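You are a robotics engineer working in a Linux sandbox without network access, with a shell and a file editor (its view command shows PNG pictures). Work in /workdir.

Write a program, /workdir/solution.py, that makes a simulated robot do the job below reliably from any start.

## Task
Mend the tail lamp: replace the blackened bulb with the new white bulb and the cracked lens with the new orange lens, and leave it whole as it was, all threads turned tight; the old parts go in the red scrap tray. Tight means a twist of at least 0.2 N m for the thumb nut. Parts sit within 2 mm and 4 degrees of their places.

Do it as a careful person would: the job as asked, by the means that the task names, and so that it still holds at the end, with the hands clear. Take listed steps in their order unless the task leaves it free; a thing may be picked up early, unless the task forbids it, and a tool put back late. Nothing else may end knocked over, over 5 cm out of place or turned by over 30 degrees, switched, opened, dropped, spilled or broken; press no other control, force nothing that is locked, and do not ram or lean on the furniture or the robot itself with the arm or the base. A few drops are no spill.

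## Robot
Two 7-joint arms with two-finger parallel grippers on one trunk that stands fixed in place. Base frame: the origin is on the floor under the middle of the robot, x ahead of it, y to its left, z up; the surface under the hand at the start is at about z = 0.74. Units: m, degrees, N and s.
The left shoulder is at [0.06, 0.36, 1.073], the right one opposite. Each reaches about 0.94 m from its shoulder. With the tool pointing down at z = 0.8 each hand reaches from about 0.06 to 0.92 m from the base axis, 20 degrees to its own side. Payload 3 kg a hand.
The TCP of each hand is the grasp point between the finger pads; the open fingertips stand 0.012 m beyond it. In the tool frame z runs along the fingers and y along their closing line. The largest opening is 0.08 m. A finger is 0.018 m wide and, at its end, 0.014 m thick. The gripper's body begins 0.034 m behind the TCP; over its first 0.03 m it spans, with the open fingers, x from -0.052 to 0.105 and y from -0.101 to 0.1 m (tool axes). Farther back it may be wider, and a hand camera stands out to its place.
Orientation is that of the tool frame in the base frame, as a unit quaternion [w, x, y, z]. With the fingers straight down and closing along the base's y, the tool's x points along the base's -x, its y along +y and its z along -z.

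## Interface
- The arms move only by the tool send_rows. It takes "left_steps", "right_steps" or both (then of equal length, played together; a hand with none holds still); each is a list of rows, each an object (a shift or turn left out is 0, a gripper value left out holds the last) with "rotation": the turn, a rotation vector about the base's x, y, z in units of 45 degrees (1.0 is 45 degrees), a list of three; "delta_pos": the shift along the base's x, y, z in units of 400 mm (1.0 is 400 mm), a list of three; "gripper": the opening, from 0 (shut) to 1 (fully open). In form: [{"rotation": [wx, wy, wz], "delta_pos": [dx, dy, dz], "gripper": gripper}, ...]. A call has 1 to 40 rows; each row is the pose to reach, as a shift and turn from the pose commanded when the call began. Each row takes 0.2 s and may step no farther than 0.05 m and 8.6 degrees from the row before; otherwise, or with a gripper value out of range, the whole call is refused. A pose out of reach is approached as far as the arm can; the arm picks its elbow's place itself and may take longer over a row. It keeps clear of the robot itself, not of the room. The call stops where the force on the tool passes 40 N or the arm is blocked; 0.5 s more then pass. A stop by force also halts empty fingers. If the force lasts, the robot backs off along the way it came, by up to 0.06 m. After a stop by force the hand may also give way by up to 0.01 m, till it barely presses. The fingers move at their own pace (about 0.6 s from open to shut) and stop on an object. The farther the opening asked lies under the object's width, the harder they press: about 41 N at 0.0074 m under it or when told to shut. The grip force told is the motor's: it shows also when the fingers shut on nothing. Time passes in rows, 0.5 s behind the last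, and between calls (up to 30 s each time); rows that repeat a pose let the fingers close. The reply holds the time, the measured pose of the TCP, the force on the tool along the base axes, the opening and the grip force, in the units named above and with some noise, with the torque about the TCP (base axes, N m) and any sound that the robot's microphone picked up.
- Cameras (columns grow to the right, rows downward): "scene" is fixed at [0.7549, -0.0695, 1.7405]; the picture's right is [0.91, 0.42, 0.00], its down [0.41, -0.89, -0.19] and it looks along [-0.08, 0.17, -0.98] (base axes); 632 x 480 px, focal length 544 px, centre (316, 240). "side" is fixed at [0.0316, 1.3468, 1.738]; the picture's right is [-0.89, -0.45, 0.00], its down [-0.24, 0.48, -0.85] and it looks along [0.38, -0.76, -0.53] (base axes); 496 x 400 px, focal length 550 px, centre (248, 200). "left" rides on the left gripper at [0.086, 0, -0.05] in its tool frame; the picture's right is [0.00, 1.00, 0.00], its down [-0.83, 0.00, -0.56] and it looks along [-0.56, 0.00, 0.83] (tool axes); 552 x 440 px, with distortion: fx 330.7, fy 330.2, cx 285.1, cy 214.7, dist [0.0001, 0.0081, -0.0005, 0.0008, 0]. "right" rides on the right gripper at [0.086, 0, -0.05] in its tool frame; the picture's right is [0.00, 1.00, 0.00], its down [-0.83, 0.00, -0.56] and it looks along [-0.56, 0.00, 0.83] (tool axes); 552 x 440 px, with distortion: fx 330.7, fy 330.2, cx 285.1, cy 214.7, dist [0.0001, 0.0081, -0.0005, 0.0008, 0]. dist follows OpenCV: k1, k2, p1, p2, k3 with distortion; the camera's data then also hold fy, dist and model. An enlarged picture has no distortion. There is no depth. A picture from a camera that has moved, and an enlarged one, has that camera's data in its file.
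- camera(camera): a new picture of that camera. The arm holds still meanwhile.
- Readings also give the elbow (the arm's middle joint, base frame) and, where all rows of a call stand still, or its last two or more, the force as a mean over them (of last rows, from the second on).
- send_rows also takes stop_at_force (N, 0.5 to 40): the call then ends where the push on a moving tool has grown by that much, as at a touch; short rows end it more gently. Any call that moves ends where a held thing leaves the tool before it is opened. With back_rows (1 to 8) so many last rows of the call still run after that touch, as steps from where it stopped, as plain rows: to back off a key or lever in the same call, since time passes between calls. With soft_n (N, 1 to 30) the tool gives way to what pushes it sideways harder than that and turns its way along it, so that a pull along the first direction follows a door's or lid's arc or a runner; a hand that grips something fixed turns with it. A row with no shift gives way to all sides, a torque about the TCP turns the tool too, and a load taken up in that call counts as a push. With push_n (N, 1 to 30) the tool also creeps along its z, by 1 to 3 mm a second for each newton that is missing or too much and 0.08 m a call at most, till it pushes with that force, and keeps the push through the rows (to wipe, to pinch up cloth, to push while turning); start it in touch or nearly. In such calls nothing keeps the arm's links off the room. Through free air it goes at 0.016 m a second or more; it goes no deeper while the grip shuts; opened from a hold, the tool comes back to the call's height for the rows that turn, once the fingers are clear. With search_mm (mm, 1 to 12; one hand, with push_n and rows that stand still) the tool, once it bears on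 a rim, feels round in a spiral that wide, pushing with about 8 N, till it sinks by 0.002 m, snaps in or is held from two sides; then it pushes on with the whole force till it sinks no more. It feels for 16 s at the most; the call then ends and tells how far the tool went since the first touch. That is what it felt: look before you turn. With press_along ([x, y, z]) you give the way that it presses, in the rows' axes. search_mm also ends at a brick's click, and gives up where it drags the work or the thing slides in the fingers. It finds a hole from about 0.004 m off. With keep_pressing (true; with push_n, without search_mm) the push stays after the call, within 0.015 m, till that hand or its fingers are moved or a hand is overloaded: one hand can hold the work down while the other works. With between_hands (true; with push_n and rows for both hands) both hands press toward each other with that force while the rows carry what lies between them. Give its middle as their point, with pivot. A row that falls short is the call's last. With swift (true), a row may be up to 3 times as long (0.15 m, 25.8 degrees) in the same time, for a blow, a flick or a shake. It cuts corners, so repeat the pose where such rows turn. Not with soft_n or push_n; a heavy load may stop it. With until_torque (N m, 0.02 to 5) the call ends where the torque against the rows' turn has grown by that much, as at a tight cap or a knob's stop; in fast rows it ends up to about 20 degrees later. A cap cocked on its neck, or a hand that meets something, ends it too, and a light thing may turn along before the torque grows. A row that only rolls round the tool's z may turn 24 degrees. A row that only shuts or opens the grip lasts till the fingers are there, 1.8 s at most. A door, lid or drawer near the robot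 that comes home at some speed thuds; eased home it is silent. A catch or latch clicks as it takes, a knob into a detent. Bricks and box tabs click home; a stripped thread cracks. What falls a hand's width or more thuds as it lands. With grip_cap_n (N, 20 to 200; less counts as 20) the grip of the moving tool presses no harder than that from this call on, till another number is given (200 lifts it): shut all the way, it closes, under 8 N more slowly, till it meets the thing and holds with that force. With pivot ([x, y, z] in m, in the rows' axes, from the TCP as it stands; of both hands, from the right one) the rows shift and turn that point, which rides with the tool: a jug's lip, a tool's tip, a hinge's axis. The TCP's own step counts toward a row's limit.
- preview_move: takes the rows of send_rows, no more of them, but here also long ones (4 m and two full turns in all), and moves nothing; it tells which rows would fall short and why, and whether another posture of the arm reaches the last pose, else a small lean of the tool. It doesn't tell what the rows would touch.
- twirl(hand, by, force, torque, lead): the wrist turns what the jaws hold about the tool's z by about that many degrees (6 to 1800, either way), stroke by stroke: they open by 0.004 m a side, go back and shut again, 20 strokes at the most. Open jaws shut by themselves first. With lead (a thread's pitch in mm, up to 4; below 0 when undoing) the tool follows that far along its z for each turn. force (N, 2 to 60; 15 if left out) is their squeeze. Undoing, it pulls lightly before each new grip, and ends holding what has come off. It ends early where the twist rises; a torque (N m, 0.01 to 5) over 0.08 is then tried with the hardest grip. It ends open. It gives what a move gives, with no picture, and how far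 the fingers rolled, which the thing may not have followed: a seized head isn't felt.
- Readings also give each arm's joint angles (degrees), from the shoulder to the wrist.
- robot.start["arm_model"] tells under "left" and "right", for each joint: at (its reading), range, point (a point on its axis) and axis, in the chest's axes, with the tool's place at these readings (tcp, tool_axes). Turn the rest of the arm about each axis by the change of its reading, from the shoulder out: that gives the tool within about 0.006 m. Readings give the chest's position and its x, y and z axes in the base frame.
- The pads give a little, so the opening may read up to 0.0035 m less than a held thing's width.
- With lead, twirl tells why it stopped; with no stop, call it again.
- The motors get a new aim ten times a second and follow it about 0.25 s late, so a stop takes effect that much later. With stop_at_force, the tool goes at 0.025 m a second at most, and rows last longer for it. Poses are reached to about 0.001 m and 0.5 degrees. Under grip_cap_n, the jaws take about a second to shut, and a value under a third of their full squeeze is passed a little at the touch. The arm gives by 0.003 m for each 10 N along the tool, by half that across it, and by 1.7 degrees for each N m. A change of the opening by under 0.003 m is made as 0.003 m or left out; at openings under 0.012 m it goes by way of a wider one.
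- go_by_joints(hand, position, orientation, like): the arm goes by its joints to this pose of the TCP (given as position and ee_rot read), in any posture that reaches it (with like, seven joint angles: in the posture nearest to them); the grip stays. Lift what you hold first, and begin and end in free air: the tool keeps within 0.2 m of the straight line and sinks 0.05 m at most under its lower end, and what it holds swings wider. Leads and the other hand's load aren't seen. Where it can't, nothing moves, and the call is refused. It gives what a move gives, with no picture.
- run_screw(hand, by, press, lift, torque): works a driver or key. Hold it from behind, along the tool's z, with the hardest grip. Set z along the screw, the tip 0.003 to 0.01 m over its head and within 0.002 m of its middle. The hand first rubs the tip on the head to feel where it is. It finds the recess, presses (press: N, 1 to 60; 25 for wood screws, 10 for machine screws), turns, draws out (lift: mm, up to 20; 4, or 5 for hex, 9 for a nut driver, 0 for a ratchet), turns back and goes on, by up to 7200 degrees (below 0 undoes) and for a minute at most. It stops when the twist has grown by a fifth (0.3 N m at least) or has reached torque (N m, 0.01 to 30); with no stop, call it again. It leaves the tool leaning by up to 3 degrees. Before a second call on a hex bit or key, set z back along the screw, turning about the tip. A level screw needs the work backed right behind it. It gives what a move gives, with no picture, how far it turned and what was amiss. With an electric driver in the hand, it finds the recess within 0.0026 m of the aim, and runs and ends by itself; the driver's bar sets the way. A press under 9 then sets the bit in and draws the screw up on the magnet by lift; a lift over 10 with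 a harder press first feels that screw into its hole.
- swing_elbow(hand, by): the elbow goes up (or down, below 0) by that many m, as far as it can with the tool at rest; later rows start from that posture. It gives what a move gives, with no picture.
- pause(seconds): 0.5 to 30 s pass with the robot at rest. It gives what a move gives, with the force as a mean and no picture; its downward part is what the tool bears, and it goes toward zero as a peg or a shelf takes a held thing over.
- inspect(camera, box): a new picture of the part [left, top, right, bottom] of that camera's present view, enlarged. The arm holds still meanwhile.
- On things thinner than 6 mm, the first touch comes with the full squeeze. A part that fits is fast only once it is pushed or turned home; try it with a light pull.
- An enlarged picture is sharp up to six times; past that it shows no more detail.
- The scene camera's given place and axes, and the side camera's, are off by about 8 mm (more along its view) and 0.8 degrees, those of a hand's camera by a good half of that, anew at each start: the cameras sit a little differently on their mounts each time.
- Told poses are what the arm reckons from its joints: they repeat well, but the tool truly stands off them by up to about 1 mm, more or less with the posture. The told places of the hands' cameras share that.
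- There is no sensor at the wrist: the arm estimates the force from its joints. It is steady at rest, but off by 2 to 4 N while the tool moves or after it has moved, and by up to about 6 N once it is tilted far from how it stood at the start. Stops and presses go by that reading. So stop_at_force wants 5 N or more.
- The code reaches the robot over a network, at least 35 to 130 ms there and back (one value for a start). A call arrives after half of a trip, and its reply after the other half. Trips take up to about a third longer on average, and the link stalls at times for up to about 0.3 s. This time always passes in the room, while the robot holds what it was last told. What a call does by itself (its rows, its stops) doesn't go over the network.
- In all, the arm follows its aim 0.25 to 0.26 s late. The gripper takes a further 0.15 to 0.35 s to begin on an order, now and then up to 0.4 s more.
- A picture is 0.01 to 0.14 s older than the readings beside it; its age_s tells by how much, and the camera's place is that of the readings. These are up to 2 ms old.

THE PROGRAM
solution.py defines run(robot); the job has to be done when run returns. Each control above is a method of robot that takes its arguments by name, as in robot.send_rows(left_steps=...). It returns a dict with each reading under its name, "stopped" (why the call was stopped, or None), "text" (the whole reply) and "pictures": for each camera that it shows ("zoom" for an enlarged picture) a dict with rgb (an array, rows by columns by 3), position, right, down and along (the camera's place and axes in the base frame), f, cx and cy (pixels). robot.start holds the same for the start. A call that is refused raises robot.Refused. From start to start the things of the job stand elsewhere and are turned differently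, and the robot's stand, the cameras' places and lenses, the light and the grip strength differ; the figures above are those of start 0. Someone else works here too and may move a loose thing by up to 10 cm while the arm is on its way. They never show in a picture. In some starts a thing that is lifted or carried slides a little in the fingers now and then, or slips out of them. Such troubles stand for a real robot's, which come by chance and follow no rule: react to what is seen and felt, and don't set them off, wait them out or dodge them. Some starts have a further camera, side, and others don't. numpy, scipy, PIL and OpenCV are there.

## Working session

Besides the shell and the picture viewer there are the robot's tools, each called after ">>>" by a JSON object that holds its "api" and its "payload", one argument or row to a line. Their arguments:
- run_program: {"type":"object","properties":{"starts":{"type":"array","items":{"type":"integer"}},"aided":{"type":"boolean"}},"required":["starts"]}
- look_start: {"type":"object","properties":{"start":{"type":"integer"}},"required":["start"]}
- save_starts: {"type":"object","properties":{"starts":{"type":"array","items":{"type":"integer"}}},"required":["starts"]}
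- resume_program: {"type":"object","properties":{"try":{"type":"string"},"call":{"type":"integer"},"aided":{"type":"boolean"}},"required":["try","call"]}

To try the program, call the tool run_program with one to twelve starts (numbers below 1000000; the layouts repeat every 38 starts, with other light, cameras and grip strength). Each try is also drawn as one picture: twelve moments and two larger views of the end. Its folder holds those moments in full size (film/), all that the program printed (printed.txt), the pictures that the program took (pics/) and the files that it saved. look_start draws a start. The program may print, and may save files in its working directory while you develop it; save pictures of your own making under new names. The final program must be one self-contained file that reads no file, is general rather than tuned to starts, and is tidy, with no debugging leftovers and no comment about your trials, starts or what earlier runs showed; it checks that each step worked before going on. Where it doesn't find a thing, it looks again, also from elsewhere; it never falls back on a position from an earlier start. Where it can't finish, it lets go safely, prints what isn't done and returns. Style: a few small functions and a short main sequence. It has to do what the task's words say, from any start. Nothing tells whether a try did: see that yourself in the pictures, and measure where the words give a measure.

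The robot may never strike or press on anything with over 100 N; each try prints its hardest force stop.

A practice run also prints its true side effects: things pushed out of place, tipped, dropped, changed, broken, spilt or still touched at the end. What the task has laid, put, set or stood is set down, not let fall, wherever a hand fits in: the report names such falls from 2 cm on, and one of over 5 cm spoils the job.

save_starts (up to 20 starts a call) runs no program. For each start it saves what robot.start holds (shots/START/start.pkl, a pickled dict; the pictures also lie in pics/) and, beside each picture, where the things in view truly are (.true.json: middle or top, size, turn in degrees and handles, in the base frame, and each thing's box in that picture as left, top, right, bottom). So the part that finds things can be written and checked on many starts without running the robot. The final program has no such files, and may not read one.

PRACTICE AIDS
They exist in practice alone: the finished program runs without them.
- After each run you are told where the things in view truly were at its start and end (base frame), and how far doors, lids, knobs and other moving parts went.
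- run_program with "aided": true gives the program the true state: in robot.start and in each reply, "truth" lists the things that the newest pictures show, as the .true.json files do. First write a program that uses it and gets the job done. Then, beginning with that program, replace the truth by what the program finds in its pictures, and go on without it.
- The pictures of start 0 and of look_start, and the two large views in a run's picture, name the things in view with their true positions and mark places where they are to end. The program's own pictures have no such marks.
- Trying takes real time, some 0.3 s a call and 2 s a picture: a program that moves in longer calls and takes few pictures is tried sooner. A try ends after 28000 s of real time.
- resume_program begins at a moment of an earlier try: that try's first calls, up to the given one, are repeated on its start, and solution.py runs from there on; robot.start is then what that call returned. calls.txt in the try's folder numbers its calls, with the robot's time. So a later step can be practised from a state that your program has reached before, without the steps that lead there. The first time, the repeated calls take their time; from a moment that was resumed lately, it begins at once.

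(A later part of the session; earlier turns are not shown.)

```bash
cd /workdir && cat mk.sh res.sh && wc -l dev/*.py && cat dev/p1.py dev/p2.py
```

```text
#!/bin/sh
cd /workdir; cat dev/p1.py dev/p2.py dev/p3.py dev/p4.py dev/p5.py $* > solution.py && python3 -c "import ast;ast.parse(open('solution.py').read())" && wc -l solution.py
#!/bin/sh
# res.sh RUN STEP [LAST] [DROP]
cd /workdir; f=$(ls runs/$1/state_$(printf %02d $2)_*.pkl | tail -1); n=$(basename $f .pkl | cut -d_ -f3)
python3 -c "
print('_S[\"resume\"] =',repr(open('$f','rb').read())); print('_S[\"resume_call\"] =',$n); print('_S[\"last\"] =',${3:-99}); print('_S[\"drop\"] =',${4:-None}); print('_S[\"dropped\"] = set()')" > tmp/res.py
./mk.sh dev/dbg.py dev/x3.py tmp/res.py; echo "resume $1 at call $n"
   113 dev/dbg.py
    17 dev/e1.py
    17 dev/e10.py
    16 dev/e11.py
    17 dev/e12.py
    34 dev/e13.py
    27 dev/e14.py
    17 dev/e2.py
    20 dev/e3.py
    39 dev/e4.py
    15 dev/e5.py
    14 dev/e6.py
    20 dev/e7.py
    17 dev/e8.py
    24 dev/e9.py
    52 dev/lib0.py
    69 dev/lib1.py
    69 dev/lib2.py
   173 dev/p1.py
   146 dev/p2.py
   361 dev/p3.py
   477 dev/p4.py
   301 dev/p5.py
    20 dev/x1.py
    17 dev/x2.py
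    21 dev/x3.py
  2113 total
"""Mends the tail lamp: new bulb and new lens in, the old ones into the scrap tray."""
from contextlib import suppress
from dataclasses import dataclass, field

import cv2
import numpy as np
from scipy import ndimage
from scipy.spatial.transform import Rotation

UP = np.array([0.0, 0.0, 1.0])
TABLE = 0.74
TABLE_RGB = np.array([96.0, 114.0, 130.0])
RING = 32


class Trouble(Exception):
    """A step didn't go as it should."""


# ---------------------------------------------------------------- geometry

def unit(degrees):
    return np.array([np.cos(np.radians(degrees)), np.sin(np.radians(degrees)), 0.0])


def heading(vector):
    return np.degrees(np.arctan2(vector[1], vector[0]))


def wrap(degrees):
    return (degrees + 180) % 360 - 180


def at(point, z):
    return np.array([point[0], point[1], z])


def apart(a, b):
    return np.hypot(a[0] - b[0], a[1] - b[1])


def turn(yaw, tilt=(0, 0, 0)):
    """A turn about the vertical, then a tilt (a level rotation vector), both in degrees."""
    return Rotation.from_rotvec(tilt, degrees=True) * Rotation.from_euler("z", yaw, degrees=True)


def attitude(yaw, lean=0.0):
    """The tool pointing down and leaning toward the heading yaw; its camera is on the opposite side."""
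    return Rotation.from_euler("yz", [180 - lean, yaw], degrees=True)


def placed(points, pose):
    """Points of a thing at its pose: x, y, z of its foot, yaw, tilt about x and about y."""
    return turn(pose[3], [*pose[4:], 0]).apply(points) + pose[:3]


def pose_at(point, yaw=0.0):
    return np.array([*point[:3], yaw, 0.0, 0.0])


def in_place(pose, goal, distance=0.012, angle=6):
    return apart(pose, goal) < distance and abs(wrap(pose[3] - goal[3])) < angle


def ring(radius, z, x=0.0, count=RING):
    angles = np.linspace(0, 2 * np.pi, count, endpoint=False)
    return np.c_[x + radius * np.cos(angles), radius * np.sin(angles), np.full(count, z)]


def disc(radius, z, x=0.0):
    return np.vstack([ring(radius, z, x, 12), ring(radius * 0.6, z, x, 8)])


def lathe(profile, x=0.0):
    return np.vstack([ring(radius, z, x) for radius, z in profile])


def slab(length, width, corner, *heights):
    arc = ring(corner, 0.0, count=24)[:7] + [length / 2 - corner, width / 2 - corner, 0]
    rim = np.vstack([arc * [x, y, 1] for x in (1, -1) for y in (1, -1)])
    return np.vstack([rim + z * UP for z in heights])


def grid(xs, ys, zs):
    return np.stack(np.meshgrid(xs, ys, zs, indexing="ij"), -1).reshape(-1, 3)


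def frame(length, width, z):
    xs, ys = np.linspace(-length / 2, length / 2, 9), np.linspace(-width / 2, width / 2, 5)
    return np.vstack([grid(xs, ys[[0, -1]], [z]), grid(xs[[0, -1]], ys[1:-1], [z])])


def subdivided(corners, step):
    """A way through these poses (x, y, z, yaw, lean) in steps that the arm accepts."""
    legs = [corners[:1]]
    for start, end in zip(corners, corners[1:]):
        count = max(np.linalg.norm((end - start)[:3]) / step, np.linalg.norm((end - start)[3:]) / 7.5)
        legs.append(np.linspace(start, end, int(np.ceil(count)) + 1)[1:])
    return np.vstack(legs)


# ---------------------------------------------------------------- seeing

def finger_solids(opening):
    """Both fingers as convex pieces in the tool frame."""
    sections = [(0.0125, -0.001, 0.0150), (-0.011, -0.001, 0.0165), (-0.012, 0.004, 0.0185), (-0.045, 0.012, 0.034)]
    cuts = [grid([-0.0105, 0.0105], [opening / 2 + inner, opening / 2 + outer], [z]) for z, inner, outer in sections]
    return [np.vstack(cuts[k:k + 2]) * [1, side, 1] for side in (1, -1) for k in (0, 2)]


def colour_masks(rgb):
    hue, saturation, value = cv2.split(cv2.cvtColor(rgb / 255, cv2.COLOR_RGB2HSV))
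    hue = wrap(hue)
    blueness = (rgb[..., 2] - rgb[..., 0]) / (rgb[..., 2] + rgb[..., 0] + 8)
    table = (blueness > 0.07) & (blueness < 0.27) & (abs(hue + 152) < 25) & (value > 0.16)
    warm = (hue > 17) & (hue < 65) & (saturation > 0.33)
    orange = warm & (hue < 34) & (saturation > 0.68)
    red = (abs(hue) < 15) & (saturation > 0.35)
    return {"table": table, "thing": ~table, "warm": warm, "cool": ~warm, "red": red, "not red": ~red,
            "orange": orange, "tan": warm & ~orange, "brass": warm & (hue > 37),
            "pale": (saturation < 0.17) & (value > 0.36) & ~table, "dark": (value < 0.3) & (saturation < 0.35) & ~table}


class View:
    """One picture of a hand's camera, undistorted and balanced on the table's colour."""

    def __init__(self, hand, picture, see_load=False):
        self.hand, self.tool, self.tcp = hand, hand.rot, hand.pos
        self.axes = np.array([picture["right"], picture["down"], picture["along"]], float)
        self.place = np.array(picture["position"], float)
        self.focal = np.array([picture["f"], picture.get("fy", picture["f"])])
        self.centre = np.array([picture["cx"], picture["cy"]])
        matrix = np.vstack([np.c_[np.diag(self.focal), self.centre], UP])
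        maps = cv2.initUndistortRectifyMap(matrix, np.array(picture.get("dist", [0.0] * 5)), None, matrix,
                                           picture["rgb"].shape[1::-1], cv2.CV_32FC1)
        rgb = cv2.remap(np.float32(picture["rgb"]), *maps, cv2.INTER_LINEAR, borderMode=cv2.BORDER_REPLICATE)
        if hand.gain is None:
            hand.gain = table_gain(rgb)
        rgb = cv2.GaussianBlur(np.float32(rgb * hand.gain), (0, 0), 0.8)
        self.shades = rgb @ np.float32([[0.2, 1, 0], [0.2, -1, 1], [0.2, 0, -1]])
        clear = np.ones(rgb.shape[:2], np.uint8)
        for solid in finger_solids(hand.opening) + ([] if see_load else hand.load_solids()):
            corners = self.pixels(self.tool.apply(solid) + self.tcp)
            cv2.fillConvexPoly(clear, cv2.convexHull(np.int32(corners)), 0)
        margin = 5 if hand.mount.any() else 35
        self.clear = np.pad(cv2.erode(clear, np.ones((margin, margin), np.uint8))[4:-4, 4:-4], 4) > 0
        self.colours = {name: mask & self.clear for name, mask in colour_masks(rgb).items()}

    def pixels(self, points, mount=None):
        mount = self.hand.mount if mount is None else mount
        axes = Rotation.from_rotvec(mount[3:], degrees=True).as_matrix()
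        local = ((points - self.place) @ self.axes.T - mount[:3]) @ axes
        return local[..., :2] / np.maximum(local[..., 2:], 0.005) * self.focal + self.centre

    def index(self, pixels):
        last = np.array(self.clear.shape[::-1]) - 1
        columns, rows = np.moveaxis(np.clip(np.rint(pixels), 0, last).astype(int), -1, 0)
        return rows, columns


def table_gain(rgb):
    middle = rgb[100:300, 100:450].reshape(-1, 3)
    blueness = (middle[:, 2] + 4) / (middle[:, 0] + 4)
    return TABLE_RGB / np.median(middle[blueness >= np.percentile(blueness, 50)], 0)


def share(views, colour, points):
    """How much of each set of points (last two axes) shows this colour; hidden points count little."""
    hits = seen = 0
    for view in views:
        index = view.index(view.pixels(points))
        hits, seen = hits + view.colours[colour][index].sum(-1), seen + view.clear[index].sum(-1)
    return hits / np.maximum(seen, 0.6 * points.shape[-2])


@dataclass(eq=False)
class Shape:
    """How a thing looks: colour marks to find it by, and convex solids with their layers to fit it by.

    Least and sure are the shares of the marks and of the outline that have to match. Rest is the height of its
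    origin over the table; tilt is how far it has tipped over, with its lower end toward its yaw."""
    round_marks: list
    solids: list
    turning_marks: list = ()
    period: int = 0
    least: float = 0.45
    sure: float = 0.55
    rest: float = 0.0
    tilt: float = 0.0

    @property
    def points(self):
        return np.vstack([np.zeros(3), *(points for points, _ in self.solids)])


def sifted(views, marks, spots, scores, least, yaw=0.0):
    for colour, points in marks:
        scores = scores * share(views, colour, spots[:, None] + turn(yaw).apply(points))
        spots, scores = spots[scores > least], scores[scores > least]
    return spots, scores


def find(views, shape, near=None, radius=0.13, floor=TABLE, taken=None):
    """The pose at which the shape's marks best match the pictures, away from a place that is taken; or None."""
    low, high = ([0.3, -0.5], [1.05, 0.75]) if near is None else (near[:2] - radius, near[:2] + radius)
    spots = grid(*(np.arange(a, b, 0.003) for a, b in zip(low, high)), [floor + shape.rest])
    if taken is not None:
        spots = spots[apart(spots.T, taken) > 0.018]
    colour, points = shape.round_marks[0]
    spots = spots[share(views, colour, spots[:, None] + points[::7]) > 0]
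    candidates = sifted(views, shape.round_marks, spots, 1.0, shape.least)
    best, pose = shape.least, None
    for yaw in range(0, shape.period + 1, 4):
        spots, scores = sifted(views, shape.turning_marks, *candidates, 0.95 * best, yaw)
        if len(spots) and scores.max() > best:
            best, top = scores.max(), spots[scores.argmax()]
            pose = pose_at(spots[(scores > 0.95 * best) & (np.linalg.norm(spots - top, axis=1) < 0.03)].mean(0), yaw)
    return pose


def outline(view, solids, pose, mount):
    """Points on the visible outlines of the solids, and the outlines' normals in the picture.

    A single ring is a face, which shows only from the side where it runs anticlockwise."""
    hulls = []
    for points, layer in solids:
        pixels = np.float32(view.pixels(placed(points, pose), mount))
        if len(points) != RING or cv2.contourArea(pixels, True) < 0:
            order = cv2.convexHull(pixels, returnPoints=False)[:, 0]
            hulls.append((points[order], pixels[order], layer))
    found, normals = [], []
    for points, pixels, layer in hulls:
        sides = np.roll(pixels, -1, 0) - pixels
        lengths = np.linalg.norm(sides, axis=1) + 1e-9
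        ends = np.r_[0, np.cumsum(lengths)]
        stations = np.interp(np.arange(0, ends[-1] - 0.01, max(4, ends[-1] / 400)), ends, np.arange(len(ends)))
        k, part = stations.astype(int), stations[:, None] % 1
        samples = points[k] + part * (np.roll(points, -1, 0) - points)[k]
        spots = view.pixels(placed(samples, pose), mount)
        keep = view.clear[view.index(spots)]
        for other_points, other, other_layer in hulls:
            if other_points is not points and other_layer >= layer:
                keep &= ~covered(other, spots)
        found.append(samples[keep])
        normals.append((sides[:, ::-1] * [1, -1] / lengths[:, None])[k][keep])
    return np.vstack(found), np.vstack(normals)


def covered(hull, spots, margin=2.0):
    sides = np.roll(hull, -1, 0) - hull
    outward = sides[:, ::-1] * [1, -1] / (np.linalg.norm(sides, axis=1, keepdims=True) + 1e-9)
    return (spots @ outward.T - (hull * outward).sum(1) < margin).all(1)


def edges(view, spots, normals, reach):
    """The clearest colour edge within reach pixels along each normal, and how clear it is."""
    steps = np.arange(-reach - 1, reach + 1.1, 0.5)
    lines = np.float32(spots[:, None] + normals[:, None] * steps[:, None])
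    shades = cv2.remap(view.shades, lines[..., 0], lines[..., 1], cv2.INTER_LINEAR, borderMode=cv2.BORDER_REPLICATE)
    slope = np.linalg.norm(shades[:, 2:] - shades[:, :-2], axis=2) * view.clear[view.index(lines[:, 1:-1])]
    before, middle, after, steps = slope[:, :-2], slope[:, 1:-1], slope[:, 2:], steps[2:-2]
    peaks = middle * (middle >= before) * (middle > after) * (before * after > 0)
    pick = np.arange(len(spots)), (peaks * np.exp(-(steps / reach) ** 2)).argmax(1)
    offset = steps[pick[1]] + 0.25 * (after - before)[pick] / np.maximum((2 * middle - before - after)[pick], 1e-3)
    return spots + normals * np.clip(offset, -reach, reach)[:, None], np.clip((peaks[pick] - 1.5) / 5, 0, 1)


def fit(views, solids, pose, slack, mount_slack=(0,) * 6, reaches=(12, 8, 5, 3, 2, 2)):
    """Moves the pose, and the camera's mount if allowed, till the outlines lie on edges.

    Returns the pose, the mount and the share of the outline that found an edge."""
    start = np.r_[pose, views[0].hand.mount]
    slack = np.r_[slack, mount_slack]
    basis = np.diag(slack)[slack > 0]
    moved, matched = np.zeros(len(basis)), 0.0
    for reach in reaches:
        now, pairs = start + moved @ basis, []
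        for view in views:
            points, normals = outline(view, solids, now[:6], now[6:])
            if len(points):
                pairs.append((view, points, normals,
                              *edges(view, view.pixels(placed(points, now[:6]), now[6:]), normals, reach)))
        if sum(len(pair[1]) for pair in pairs) < 12:
            break
        clarity = np.concatenate([pair[4] for pair in pairs])

        def misses(change):
            state = start + change @ basis
            return np.concatenate([((view.pixels(placed(points, state[:6]), state[6:]) - found) * normals).sum(1)
                                   for view, points, normals, found, _ in pairs])

        miss = misses(moved)
        slopes = np.array([misses(moved + 0.01 * step) - miss for step in np.eye(len(basis))]).T / 0.01
        step = np.zeros(len(basis))
        for _ in range(6):
            weights = 0.2 * clarity / (1 + ((miss + slopes @ step) / (0.35 * reach)) ** 2)
            step = -np.linalg.solve(slopes.T * weights @ slopes + np.eye(len(basis)), slopes.T * weights @ miss + moved)
        moved = moved + step
        matched = np.mean((abs(miss + slopes @ step) < 1.2) & (clarity > 0.3))
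    result = start + moved @ basis
    return result[:6], result[6:], matched


def best_fit(views, shape, pose):
    """Fits from the pose, and from round about it while that doesn't match well; returns the best pose and its match."""
    slack = [0.004, 0.004, 0, 6 * bool(shape.period), 0, 0]
    starts = [pose] + [pose + pose_at(0.004 * unit(angle)) for angle in range(0, 360, 90)]
    if shape.period and not shape.turning_marks:
        tries = [fit(views, shape.solids, pose_at(pose, yaw), [0.006, 0.006, 0, 20, 0, 0], reaches=(24, 16, 8, 5, 3, 2))
                 for yaw in range(0, 360, 30)]
        starts = [max(tries, key=lambda result: result[2])[0]]
    best = pose, 0.0
    for reaches in ((12, 8, 5, 3, 2, 2), (6, 4, 3, 2, 2)):
        for start in starts:
            if best[1] < 0.8:
                fine, _, matched = fit(views, shape.solids, start, slack, reaches=reaches)
                best = (fine, matched) if matched > best[1] + 0.03 else best
        starts = [best[0] + pose_at(0.003 * unit(angle)) for angle in range(0, 360, 45)]
    return best
```

```bash
cd /workdir && cat dev/p3.py
```

```text
# ---------------------------------------------------------------- the things

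STUD, SOCKET, FINGERTIP = 0.106, -0.062, 0.012
FACE, BEZEL_TOP, LENS_SEAT, LENS_TOP, TRAY_FLOOR = 0.028, 0.038, 0.022, 0.062, 0.004
LAMP_FOOT = frame(0.256, 0.072, 0.0)
LENS_DOME = [(0.0219, 0.024), (0.0206, 0.032), (0.017, 0.037), (0.010, 0.040)]
LENS_SOLIDS = [(lathe([(0.026, 0.0), (0.026, 0.005)]), 0), (lathe([(0.022, 0.005)] + LENS_DOME), 0)]
GLOBE = lathe([(0.0128 * np.cos(a), 0.001 + 0.0128 * np.sin(a)) for a in np.linspace(-1.4, 1.4, 15)])
BULB_SOLIDS = [(np.vstack([GLOBE, ring(0.0075, -0.0125)]), 0),
               (lathe([(0.002, -0.031), (0.0075, -0.029), (0.0075, -0.0125)]), 0)]
NUT_HEAD = lathe([(0.0126, 0.0055), (0.0126, 0.0145), (0.012, 0.0153)])
NUT_SOLIDS = [(NUT_HEAD, 0), (lathe([(0.0067, 0.0), (0.0067, 0.0055)]), 0),
              (ring(0.0123, 0.0151), 1), (ring(0.0028, 0.0151), 2),
              (ring(0.0126, 0.0055)[::-1], 1), (ring(0.0067, 0.0)[::-1], 2), (ring(0.0028, 0.0)[::-1], 3)]


def tipped(points, tilt):
    return turn(0, [0, -tilt, 0]).apply(points)


def lens_shapes(colour):
    return [Shape([(colour, disc(0.015, 0.022)), ("cool", ring(0.04, 0.02)), ("table", ring(0.04, 0.008))], LENS_SOLIDS)]


def bulb_shapes(colour, sure):
    """Standing, and lying with its base toward its yaw; the origin is the middle of the globe."""
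    globe = [(colour, disc(0.009, 0.0)), ("table", ring(0.02, 0.0))]
    base = [("warm", tipped(grid([0.0], [-0.004, 0.0, 0.004], [-0.028, -0.024, -0.02]), 80))]
    lying = [(tipped(points, 80), 0) for points, _ in BULB_SOLIDS]
    return [Shape(globe, BULB_SOLIDS, least=0.3, sure=sure, rest=0.031),
            Shape(globe, lying, base, 360, least=0.25, sure=sure, rest=0.013, tilt=80)]


def nut_shape(tilt):
    """Upright, tipped on its rim, on edge or upside down; the origin lies under the middle of its head."""
    rest = 0.003 * bool(tilt)
    pieces = [tipped(points - 0.0104 * UP, tilt) for points, _ in NUT_SOLIDS]
    lift = -np.vstack(pieces)[:, 2].min() - rest
    solids = [(points + lift * UP, layer) for points, (_, layer) in zip(pieces, NUT_SOLIDS)]
    marks = [("brass", disc(0.006 if tilt == 90 else 0.0095, lift)), ("table", ring(0.021, 0.008))]
    return Shape(marks, solids, period=360 * bool(tilt % 180), least=0.55, rest=rest, tilt=tilt)


NUTS = [nut_shape(tilt) for tilt in (0, 43, 90, 180)]
BEZEL = Shape([("thing", ring(0.026, 0.01)), ("table", disc(0.012, 0.01))],
              [(slab(0.24, 0.057, 0.012, 0.0102), 0)] + [(ring(0.023, 0.0102, x), 1) for x in (SOCKET, 0, -SOCKET)],
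              [("thing", grid([-0.114, -0.094, -0.031, 0.031, 0.094, 0.114], [-0.018, 0.018], [0.01])),
               ("table", np.vstack([disc(0.012, 0.01, SOCKET), disc(0.012, 0.01, -SOCKET)]))],
              180, least=0.25, sure=0.75)
TRAY = Shape([("red", ring(0.048, 0.015))],
             [(np.vstack([slab(0.16, 0.12, 0.008, 0.03), slab(0.156, 0.116, 0.008, 0.002)]), 0)],
             [("red", frame(0.145, 0.105, 0.026)), ("not red", frame(0.185, 0.145, 0.02))], 180, least=0.3)
LAMP = Shape([("red", disc(0.014, 0.052)), ("not red", ring(0.04, 0.04))], [],
             [("pale", disc(0.014, 0.052, -SOCKET)), ("thing", frame(0.23, 0.05, FACE)),
              ("table", frame(0.3, 0.12, 0.015))], 360, least=0.25)


@dataclass(eq=False)
class Part:
    """A loose thing: its shapes, how wide and how high it is gripped, its seat in the lamp, and where it is.

    Its place is "lamp" (in its seat), "astray" (loose on the lamp), "table", "tray", "hand" or "lost"."""
    name: str
    shapes: list
    width: float = 0.0
    grip: float = 0.0
    seat: tuple = (0.0, 0.0, 0.0)
    place: str = "table"
    pose: np.ndarray = None
    twin: "Part" = None
    shape: Shape = field(init=False)

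    def __post_init__(self):
        self.shape = self.shapes[0]

    @property
    def lying(self):
        return self.shape.tilt > 0

    def outline(self):
        return placed(self.shape.points, self.pose)

    def lose(self, near):
        self.place, self.pose = "lost", pose_at(at(near, TABLE), self.pose[3])


def measure(views, part, near=None, radius=0.13):
    """Looks for the part on the table, and notes its pose if it is there."""
    best, pose, shape = 0.0, None, None
    taken = part.twin.pose if part.twin and part.twin.place == "table" else None
    for candidate in part.shapes:
        rough = find(views, candidate, near, radius, taken=taken)
        if rough is not None:
            fine, matched = best_fit(views, candidate, rough)
            if matched > max(best + 0.03, candidate.sure):
                best, pose, shape = matched, fine, candidate
    if pose is None:
        return False
    if shape.period == 180 and part.pose is not None and abs(wrap(pose[3] - part.pose[3])) > 90:
        pose[3] -= 180
    part.pose, part.shape, part.place = pose, shape, "table"
    return True


# ---------------------------------------------------------------- moving

class Hand:
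    """One arm: its readings, its camera, what it holds, and its moves."""

    def __init__(self, robot, name, readings):
        self.robot, self.name, self.readings = robot, name, readings
        self.side = 1 if name == "left" else -1
        self.shoulder = np.array([0.06, 0.36 * self.side, 1.073])
        self.rest = np.array([0.4, 0.42 * self.side, 1.04])
        self.other, self.gain, self.mount, self.heard = None, None, np.zeros(6), ""
        self.load, self.hang, self.load_turn, self.load_stance = None, None, None, None

    @property
    def pos(self):
        return np.array(self.readings[f"{self.name}_position"])

    @property
    def rot(self):
        return Rotation.from_quat(np.roll(self.readings[f"{self.name}_ee_rot"], -1))

    @property
    def opening(self):
        return self.readings[f"{self.name}_gripper_width"]

    @property
    def push(self):
        return self.readings[f"{self.name}_force"][2]

    @property
    def askew(self):
        return abs(self.readings[f"{self.name}_joint angles"][2])

    @property
    def stance(self):
        yaw, pitch, _ = (self.rot * attitude(0).inv()).as_euler("ZYX", degrees=True)
        return self.unwound(self.pos, yaw), -pitch

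    def bearing(self, points):
        return heading((points[..., :2] - self.shoulder[:2]).T)

    def twist(self, points, yaw):
        """How far this yaw lies from the middle of the wrist's range."""
        return wrap(yaw - self.bearing(points) + 45 * self.side)

    def unwound(self, point, yaw):
        return self.bearing(point) - 45 * self.side + self.twist(point, yaw)

    def along(self, pose):
        """The easier of the two yaws along a long thing."""
        return pose[3] + 180 * (abs(self.twist(pose, pose[3])) > 110)

    def strain(self, points, yaw, lean=0.0):
        """Zero well within the arm's reach and the wrist's turn, one at their ends, and fast growing beyond."""
        along = attitude(yaw, lean).apply(UP)
        flange = points - 0.207 * along - self.shoulder
        deep = flange @ along
        stretch = np.hypot(deep, np.sqrt((flange ** 2).sum(-1) - deep ** 2) - 0.088)
        return np.maximum(0, np.maximum((stretch - 0.66) / 0.052, (abs(self.twist(points, yaw)) - 125) / 28)) ** 4

    def within_reach(self, point, radius=0.75):
        centre = at(self.shoulder, point[2])
        return centre + (point - centre) * min(1.0, radius / apart(point, centre))

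    def load_solids(self, grown=1.12):
        if self.load is None:
            return []
        return [self.load_turn.apply(points) * grown + self.hang for points, _ in self.load.shape.solids]

    def over_spot(self, rot):
        """Where the TCP stands, from the spot on which the load touches down."""
        if self.load is None:
            return np.zeros(3)
        return -at(rot.apply(self.hang), rot.apply(np.vstack([self.hang, *self.load_solids(1.0)]))[:, 2].min())

    def picture(self):
        return self.robot.camera(camera=self.name)["pictures"][self.name]

    def send(self, rows, **options):
        """Plays rows of (shift, turn, opening); a stop that wasn't asked for, or a lost load, is trouble."""
        steps = [{"delta_pos": (np.array(shift) / 0.4).tolist(), "rotation": (np.array(spin) / 45).tolist(),
                  **({} if opening is None else {"gripper": float(np.clip(opening / 0.08, 0, 1))})}
                 for shift, spin, opening in rows]
        try:
            reply = self.robot.send_rows(**{f"{self.name}_steps": steps}, **options)
        except self.robot.Refused as refusal:
            raise Trouble(f"a move was refused: {refusal}")
        self.readings.update(reply)
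        self.heard += str(reply.get("heard") or "")
        if self.load and ("left the tool" in (reply["stopped"] or "") or self.opening < self.load.width - 0.008):
            lost, self.load = self.load, None
            lost.lose(self.pos)
            raise Trouble(f"the {lost.name} slipped out of the fingers")
        if reply["stopped"] and not {"stop_at_force", "until_torque", "push_n"} & set(options):
            raise Trouble(f"the {self.name} hand was stopped: {reply['stopped']}")
        return reply

    def way(self, point, yaw, lean, step):
        return subdivided(np.array([[*self.pos, *self.stance], [*point, self.unwound(point, yaw), lean]]), step)

    def follow(self, way, opening=None, **options):
        """Goes along a way; tells whether it was stopped by a touch."""
        point, rot = self.pos, self.rot
        for first in range(1, len(way), 22):
            poses = [(row[:3], attitude(*row[3:])) for row in way[first:first + 22]]
            rows = [(p - point, (r * rot.inv()).as_rotvec(degrees=True), opening) for p, r in poses]
            if self.send(rows, **options)["stopped"]:
                return True
            point, rot = poses[-1]
        return False

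    def go(self, point, yaw, lean=0.0, step=0.04, **options):
        return self.follow(self.way(point, yaw, lean, step), **options)

    def settle(self, point, yaw, lean=0.0):
        for _ in range(3):
            if np.linalg.norm(point - self.pos) > 0.0004 or abs(wrap(yaw - self.stance[0])) > 0.4:
                self.go(point, yaw, lean)

    def shift(self, by, step=0.03, hold=0, spin=np.zeros(3), **options):
        count = int(max(np.linalg.norm(by) / step, np.linalg.norm(spin) / 6)) + 1
        parts = np.minimum(np.arange(1, count + hold + 1) / count, 1)
        return self.send([(by * part, spin * part, None) for part in parts], **options)

    def touch_down(self, depth):
        """Goes down slowly; tells whether it met something."""
        return bool(self.shift(-depth * UP, 0.002, stop_at_force=5)["stopped"])

    def wriggle(self, yaw):
        """Bears lightly on what it touches and feels round in a spiral, outward and in again."""
        spiral = [0.004 * np.sin(np.pi * k / 88) * unit(45 * k) - 0.003 * UP for k in range(89)]
        self.follow(np.array([[*(self.pos + offset), yaw, 0.0] for offset in spiral]))

    def press(self, force, step):
        """Bears down step by step till it pushes so much harder, or something snaps; returns the push gained."""
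        before = self.push
        for _ in range(14):
            if self.push < before + force and "snap" not in self.heard:
                self.shift(-step * UP, hold=1)
        return self.push - before

    def grip(self, opening, **options):
        return self.send([(np.zeros(3), np.zeros(3), opening)], **options)

    def clasp(self, name, width, squeeze, spare=0.003):
        self.grip(0.0, grip_cap_n=squeeze)
        if not -0.003 < self.opening - width < spare:
            raise Trouble(f"the fingers didn't close on the {name}")

    def take(self, part, stance, squeeze=28, spare=0.003):
        try:
            self.clasp(part.name, part.width, squeeze, spare)
        except Trouble:
            part.lose(part.pose)
            raise
        self.load, self.load_stance, part.place = part, stance, "hand"
        self.hang = self.rot.inv().apply(part.pose[:3] - self.pos) * [1, 0, 1]
        self.load_turn = self.rot.inv() * turn(part.pose[3])

    def lifts_freely(self, *heights):
        """Goes up by stages; tells whether nothing held it back or hung on."""
        level, before = self.pos[2], self.push
        for height in heights:
            self.shift(height * UP, 0.004, hold=2)
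            if self.pos[2] < level + 0.003 or self.push < before - 4:
                return False
        return True

    def check_hold(self, picture):
        """Measures how the load hangs in the fingers; returns how far it is turned from the tool's yaw."""
        part, thought = self.load, pose_at(self.pos + self.rot.apply(self.hang), self.stance[0])
        pose, _, matched = fit([View(self, picture, see_load=True)], part.shape.solids, thought,
                               [0.002, 0.002, 0.004, bool(part.shape.period), 2, 2], reaches=(24, 16, 12, 8, 5, 3, 2, 2))
        if matched < 0.45:
            return 0.0
        self.hang = self.rot.inv().apply(placed(-part.shape.rest * UP, pose) + part.shape.rest * UP - self.pos)
        if thought[2] - pose[2] > 0.003 or np.hypot(*pose[4:]) > 4:
            raise Trouble(f"the {part.name} has slid in the fingers")
        return pose[3] - thought[3]

    def let_go(self, by=0.016):
        self.load = None
        self.grip(min(0.08, self.opening + by))

    def back_off(self, by=0.045):
        unroll = (attitude(*self.stance) * self.rot.inv()).as_rotvec(degrees=True)
        self.shift(by * (0.6 * UP - 0.4 * self.rot.apply(UP)), spin=unroll)

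    def retire(self):
        """Goes to its place of rest, and there brings an elbow that has strayed upright again."""
        if apart(self.pos, self.rest) > 0.05:
            homeward = self.pos + 0.06 * (self.rest - self.pos) / apart(self.rest, self.pos)
            self.go(at(homeward, max(self.pos[2], 0.95)), *self.stance)
            self.go(self.rest, 0.0, opening=0.08)
        if self.askew > 15:
            with suppress(self.robot.Refused):
                self.readings.update(self.robot.go_by_joints(hand=self.name, position=self.rest.tolist(),
                                                             orientation=[0, 0, 1, 0], like=[0, -35, 0, 156, 0, 58, 0]))


def hand_points(opening):
    """Points on the fingers, the gripper's body, its camera and the wrist, in the tool frame."""
    across = np.linspace(-0.101, 0.101, 15)
    return np.vstack([grid([-0.009, 0.009], np.outer([1, -1], [opening / 2, opening / 2 + 0.014]).ravel(), [0.012]),
                      grid([-0.034, -0.017, 0, 0.017, 0.034], across, [-0.034]), grid([-0.052, 0.052], across, [-0.064]),
                      grid([0.068, 0.086, 0.105], [-0.02, 0, 0.02], [-0.034]), ring(0.06, -0.12), ring(0.075, -0.2)])


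# ---------------------------------------------------------------- the table

class Room:
    """Which cells of the table have been seen bare."""
    CELL, CORNER, SIZE = 0.005, np.array([0.15, -0.65]), (210, 300)

    def __init__(self):
        xs, ys = (corner + self.CELL * np.arange(size) for corner, size in zip(self.CORNER, self.SIZE))
        self.cells = grid(xs, ys, [TABLE]).reshape(*self.SIZE, 3)
        self.bare = np.zeros(self.SIZE, bool)

    def index(self, points):
        cells = np.rint((points[..., :2] - self.CORNER) / self.CELL).astype(int)
        return tuple(np.moveaxis(np.clip(cells, 0, np.array(self.SIZE) - 1), -1, 0))

    def note(self, views, afresh=False):
        bare = self.bare & (not afresh)
        for view in views:
            seen = view.colours["table"][view.index(view.pixels(self.cells))]
            bare |= ndimage.binary_closing(ndimage.binary_opening(seen))
        patches, count = ndimage.label(bare)
        if count:
            self.bare = patches == np.bincount(patches[bare]).argmax()

    def past_edge(self, depth):
        """The cells that lie at least so far behind the table's near edge."""
        return self.cells[..., 0] > depth + (np.percentile(self.cells[self.bare][:, 0], 1) if self.bare.any() else np.inf)

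    def leaflet(self, known):
        """Heights of the leaflet: a wide covered area behind the table's near edge, which slopes back."""
        covered_area = ~self.bare & ~known & self.past_edge(0.2)
        wide = ndimage.distance_transform_edt(covered_area) * self.CELL > 0.085
        area = covered_area & (ndimage.distance_transform_edt(~wide) * self.CELL < 0.125)
        return np.minimum(2.1 * self.CELL * np.cumsum(area, 0), 0.27) * area

    def under(self, points, margin=0.0):
        """The cells under the convex outline of these points."""
        mask = np.zeros(self.SIZE, np.uint8)
        cv2.fillConvexPoly(mask, cv2.convexHull(np.int32(np.c_[self.index(points)[::-1]])), 1)
        return ndimage.distance_transform_edt(mask == 0) * self.CELL <= margin

    def depths(self, heights, points):
        """How deep each point lies in what stands on the table; below zero over it."""
        return heights[self.index(points)] + TABLE - points[..., 2]

    def overlap(self, heights, points):
        return np.maximum(self.depths(heights, points) - 0.001, 0).sum(-1)
```

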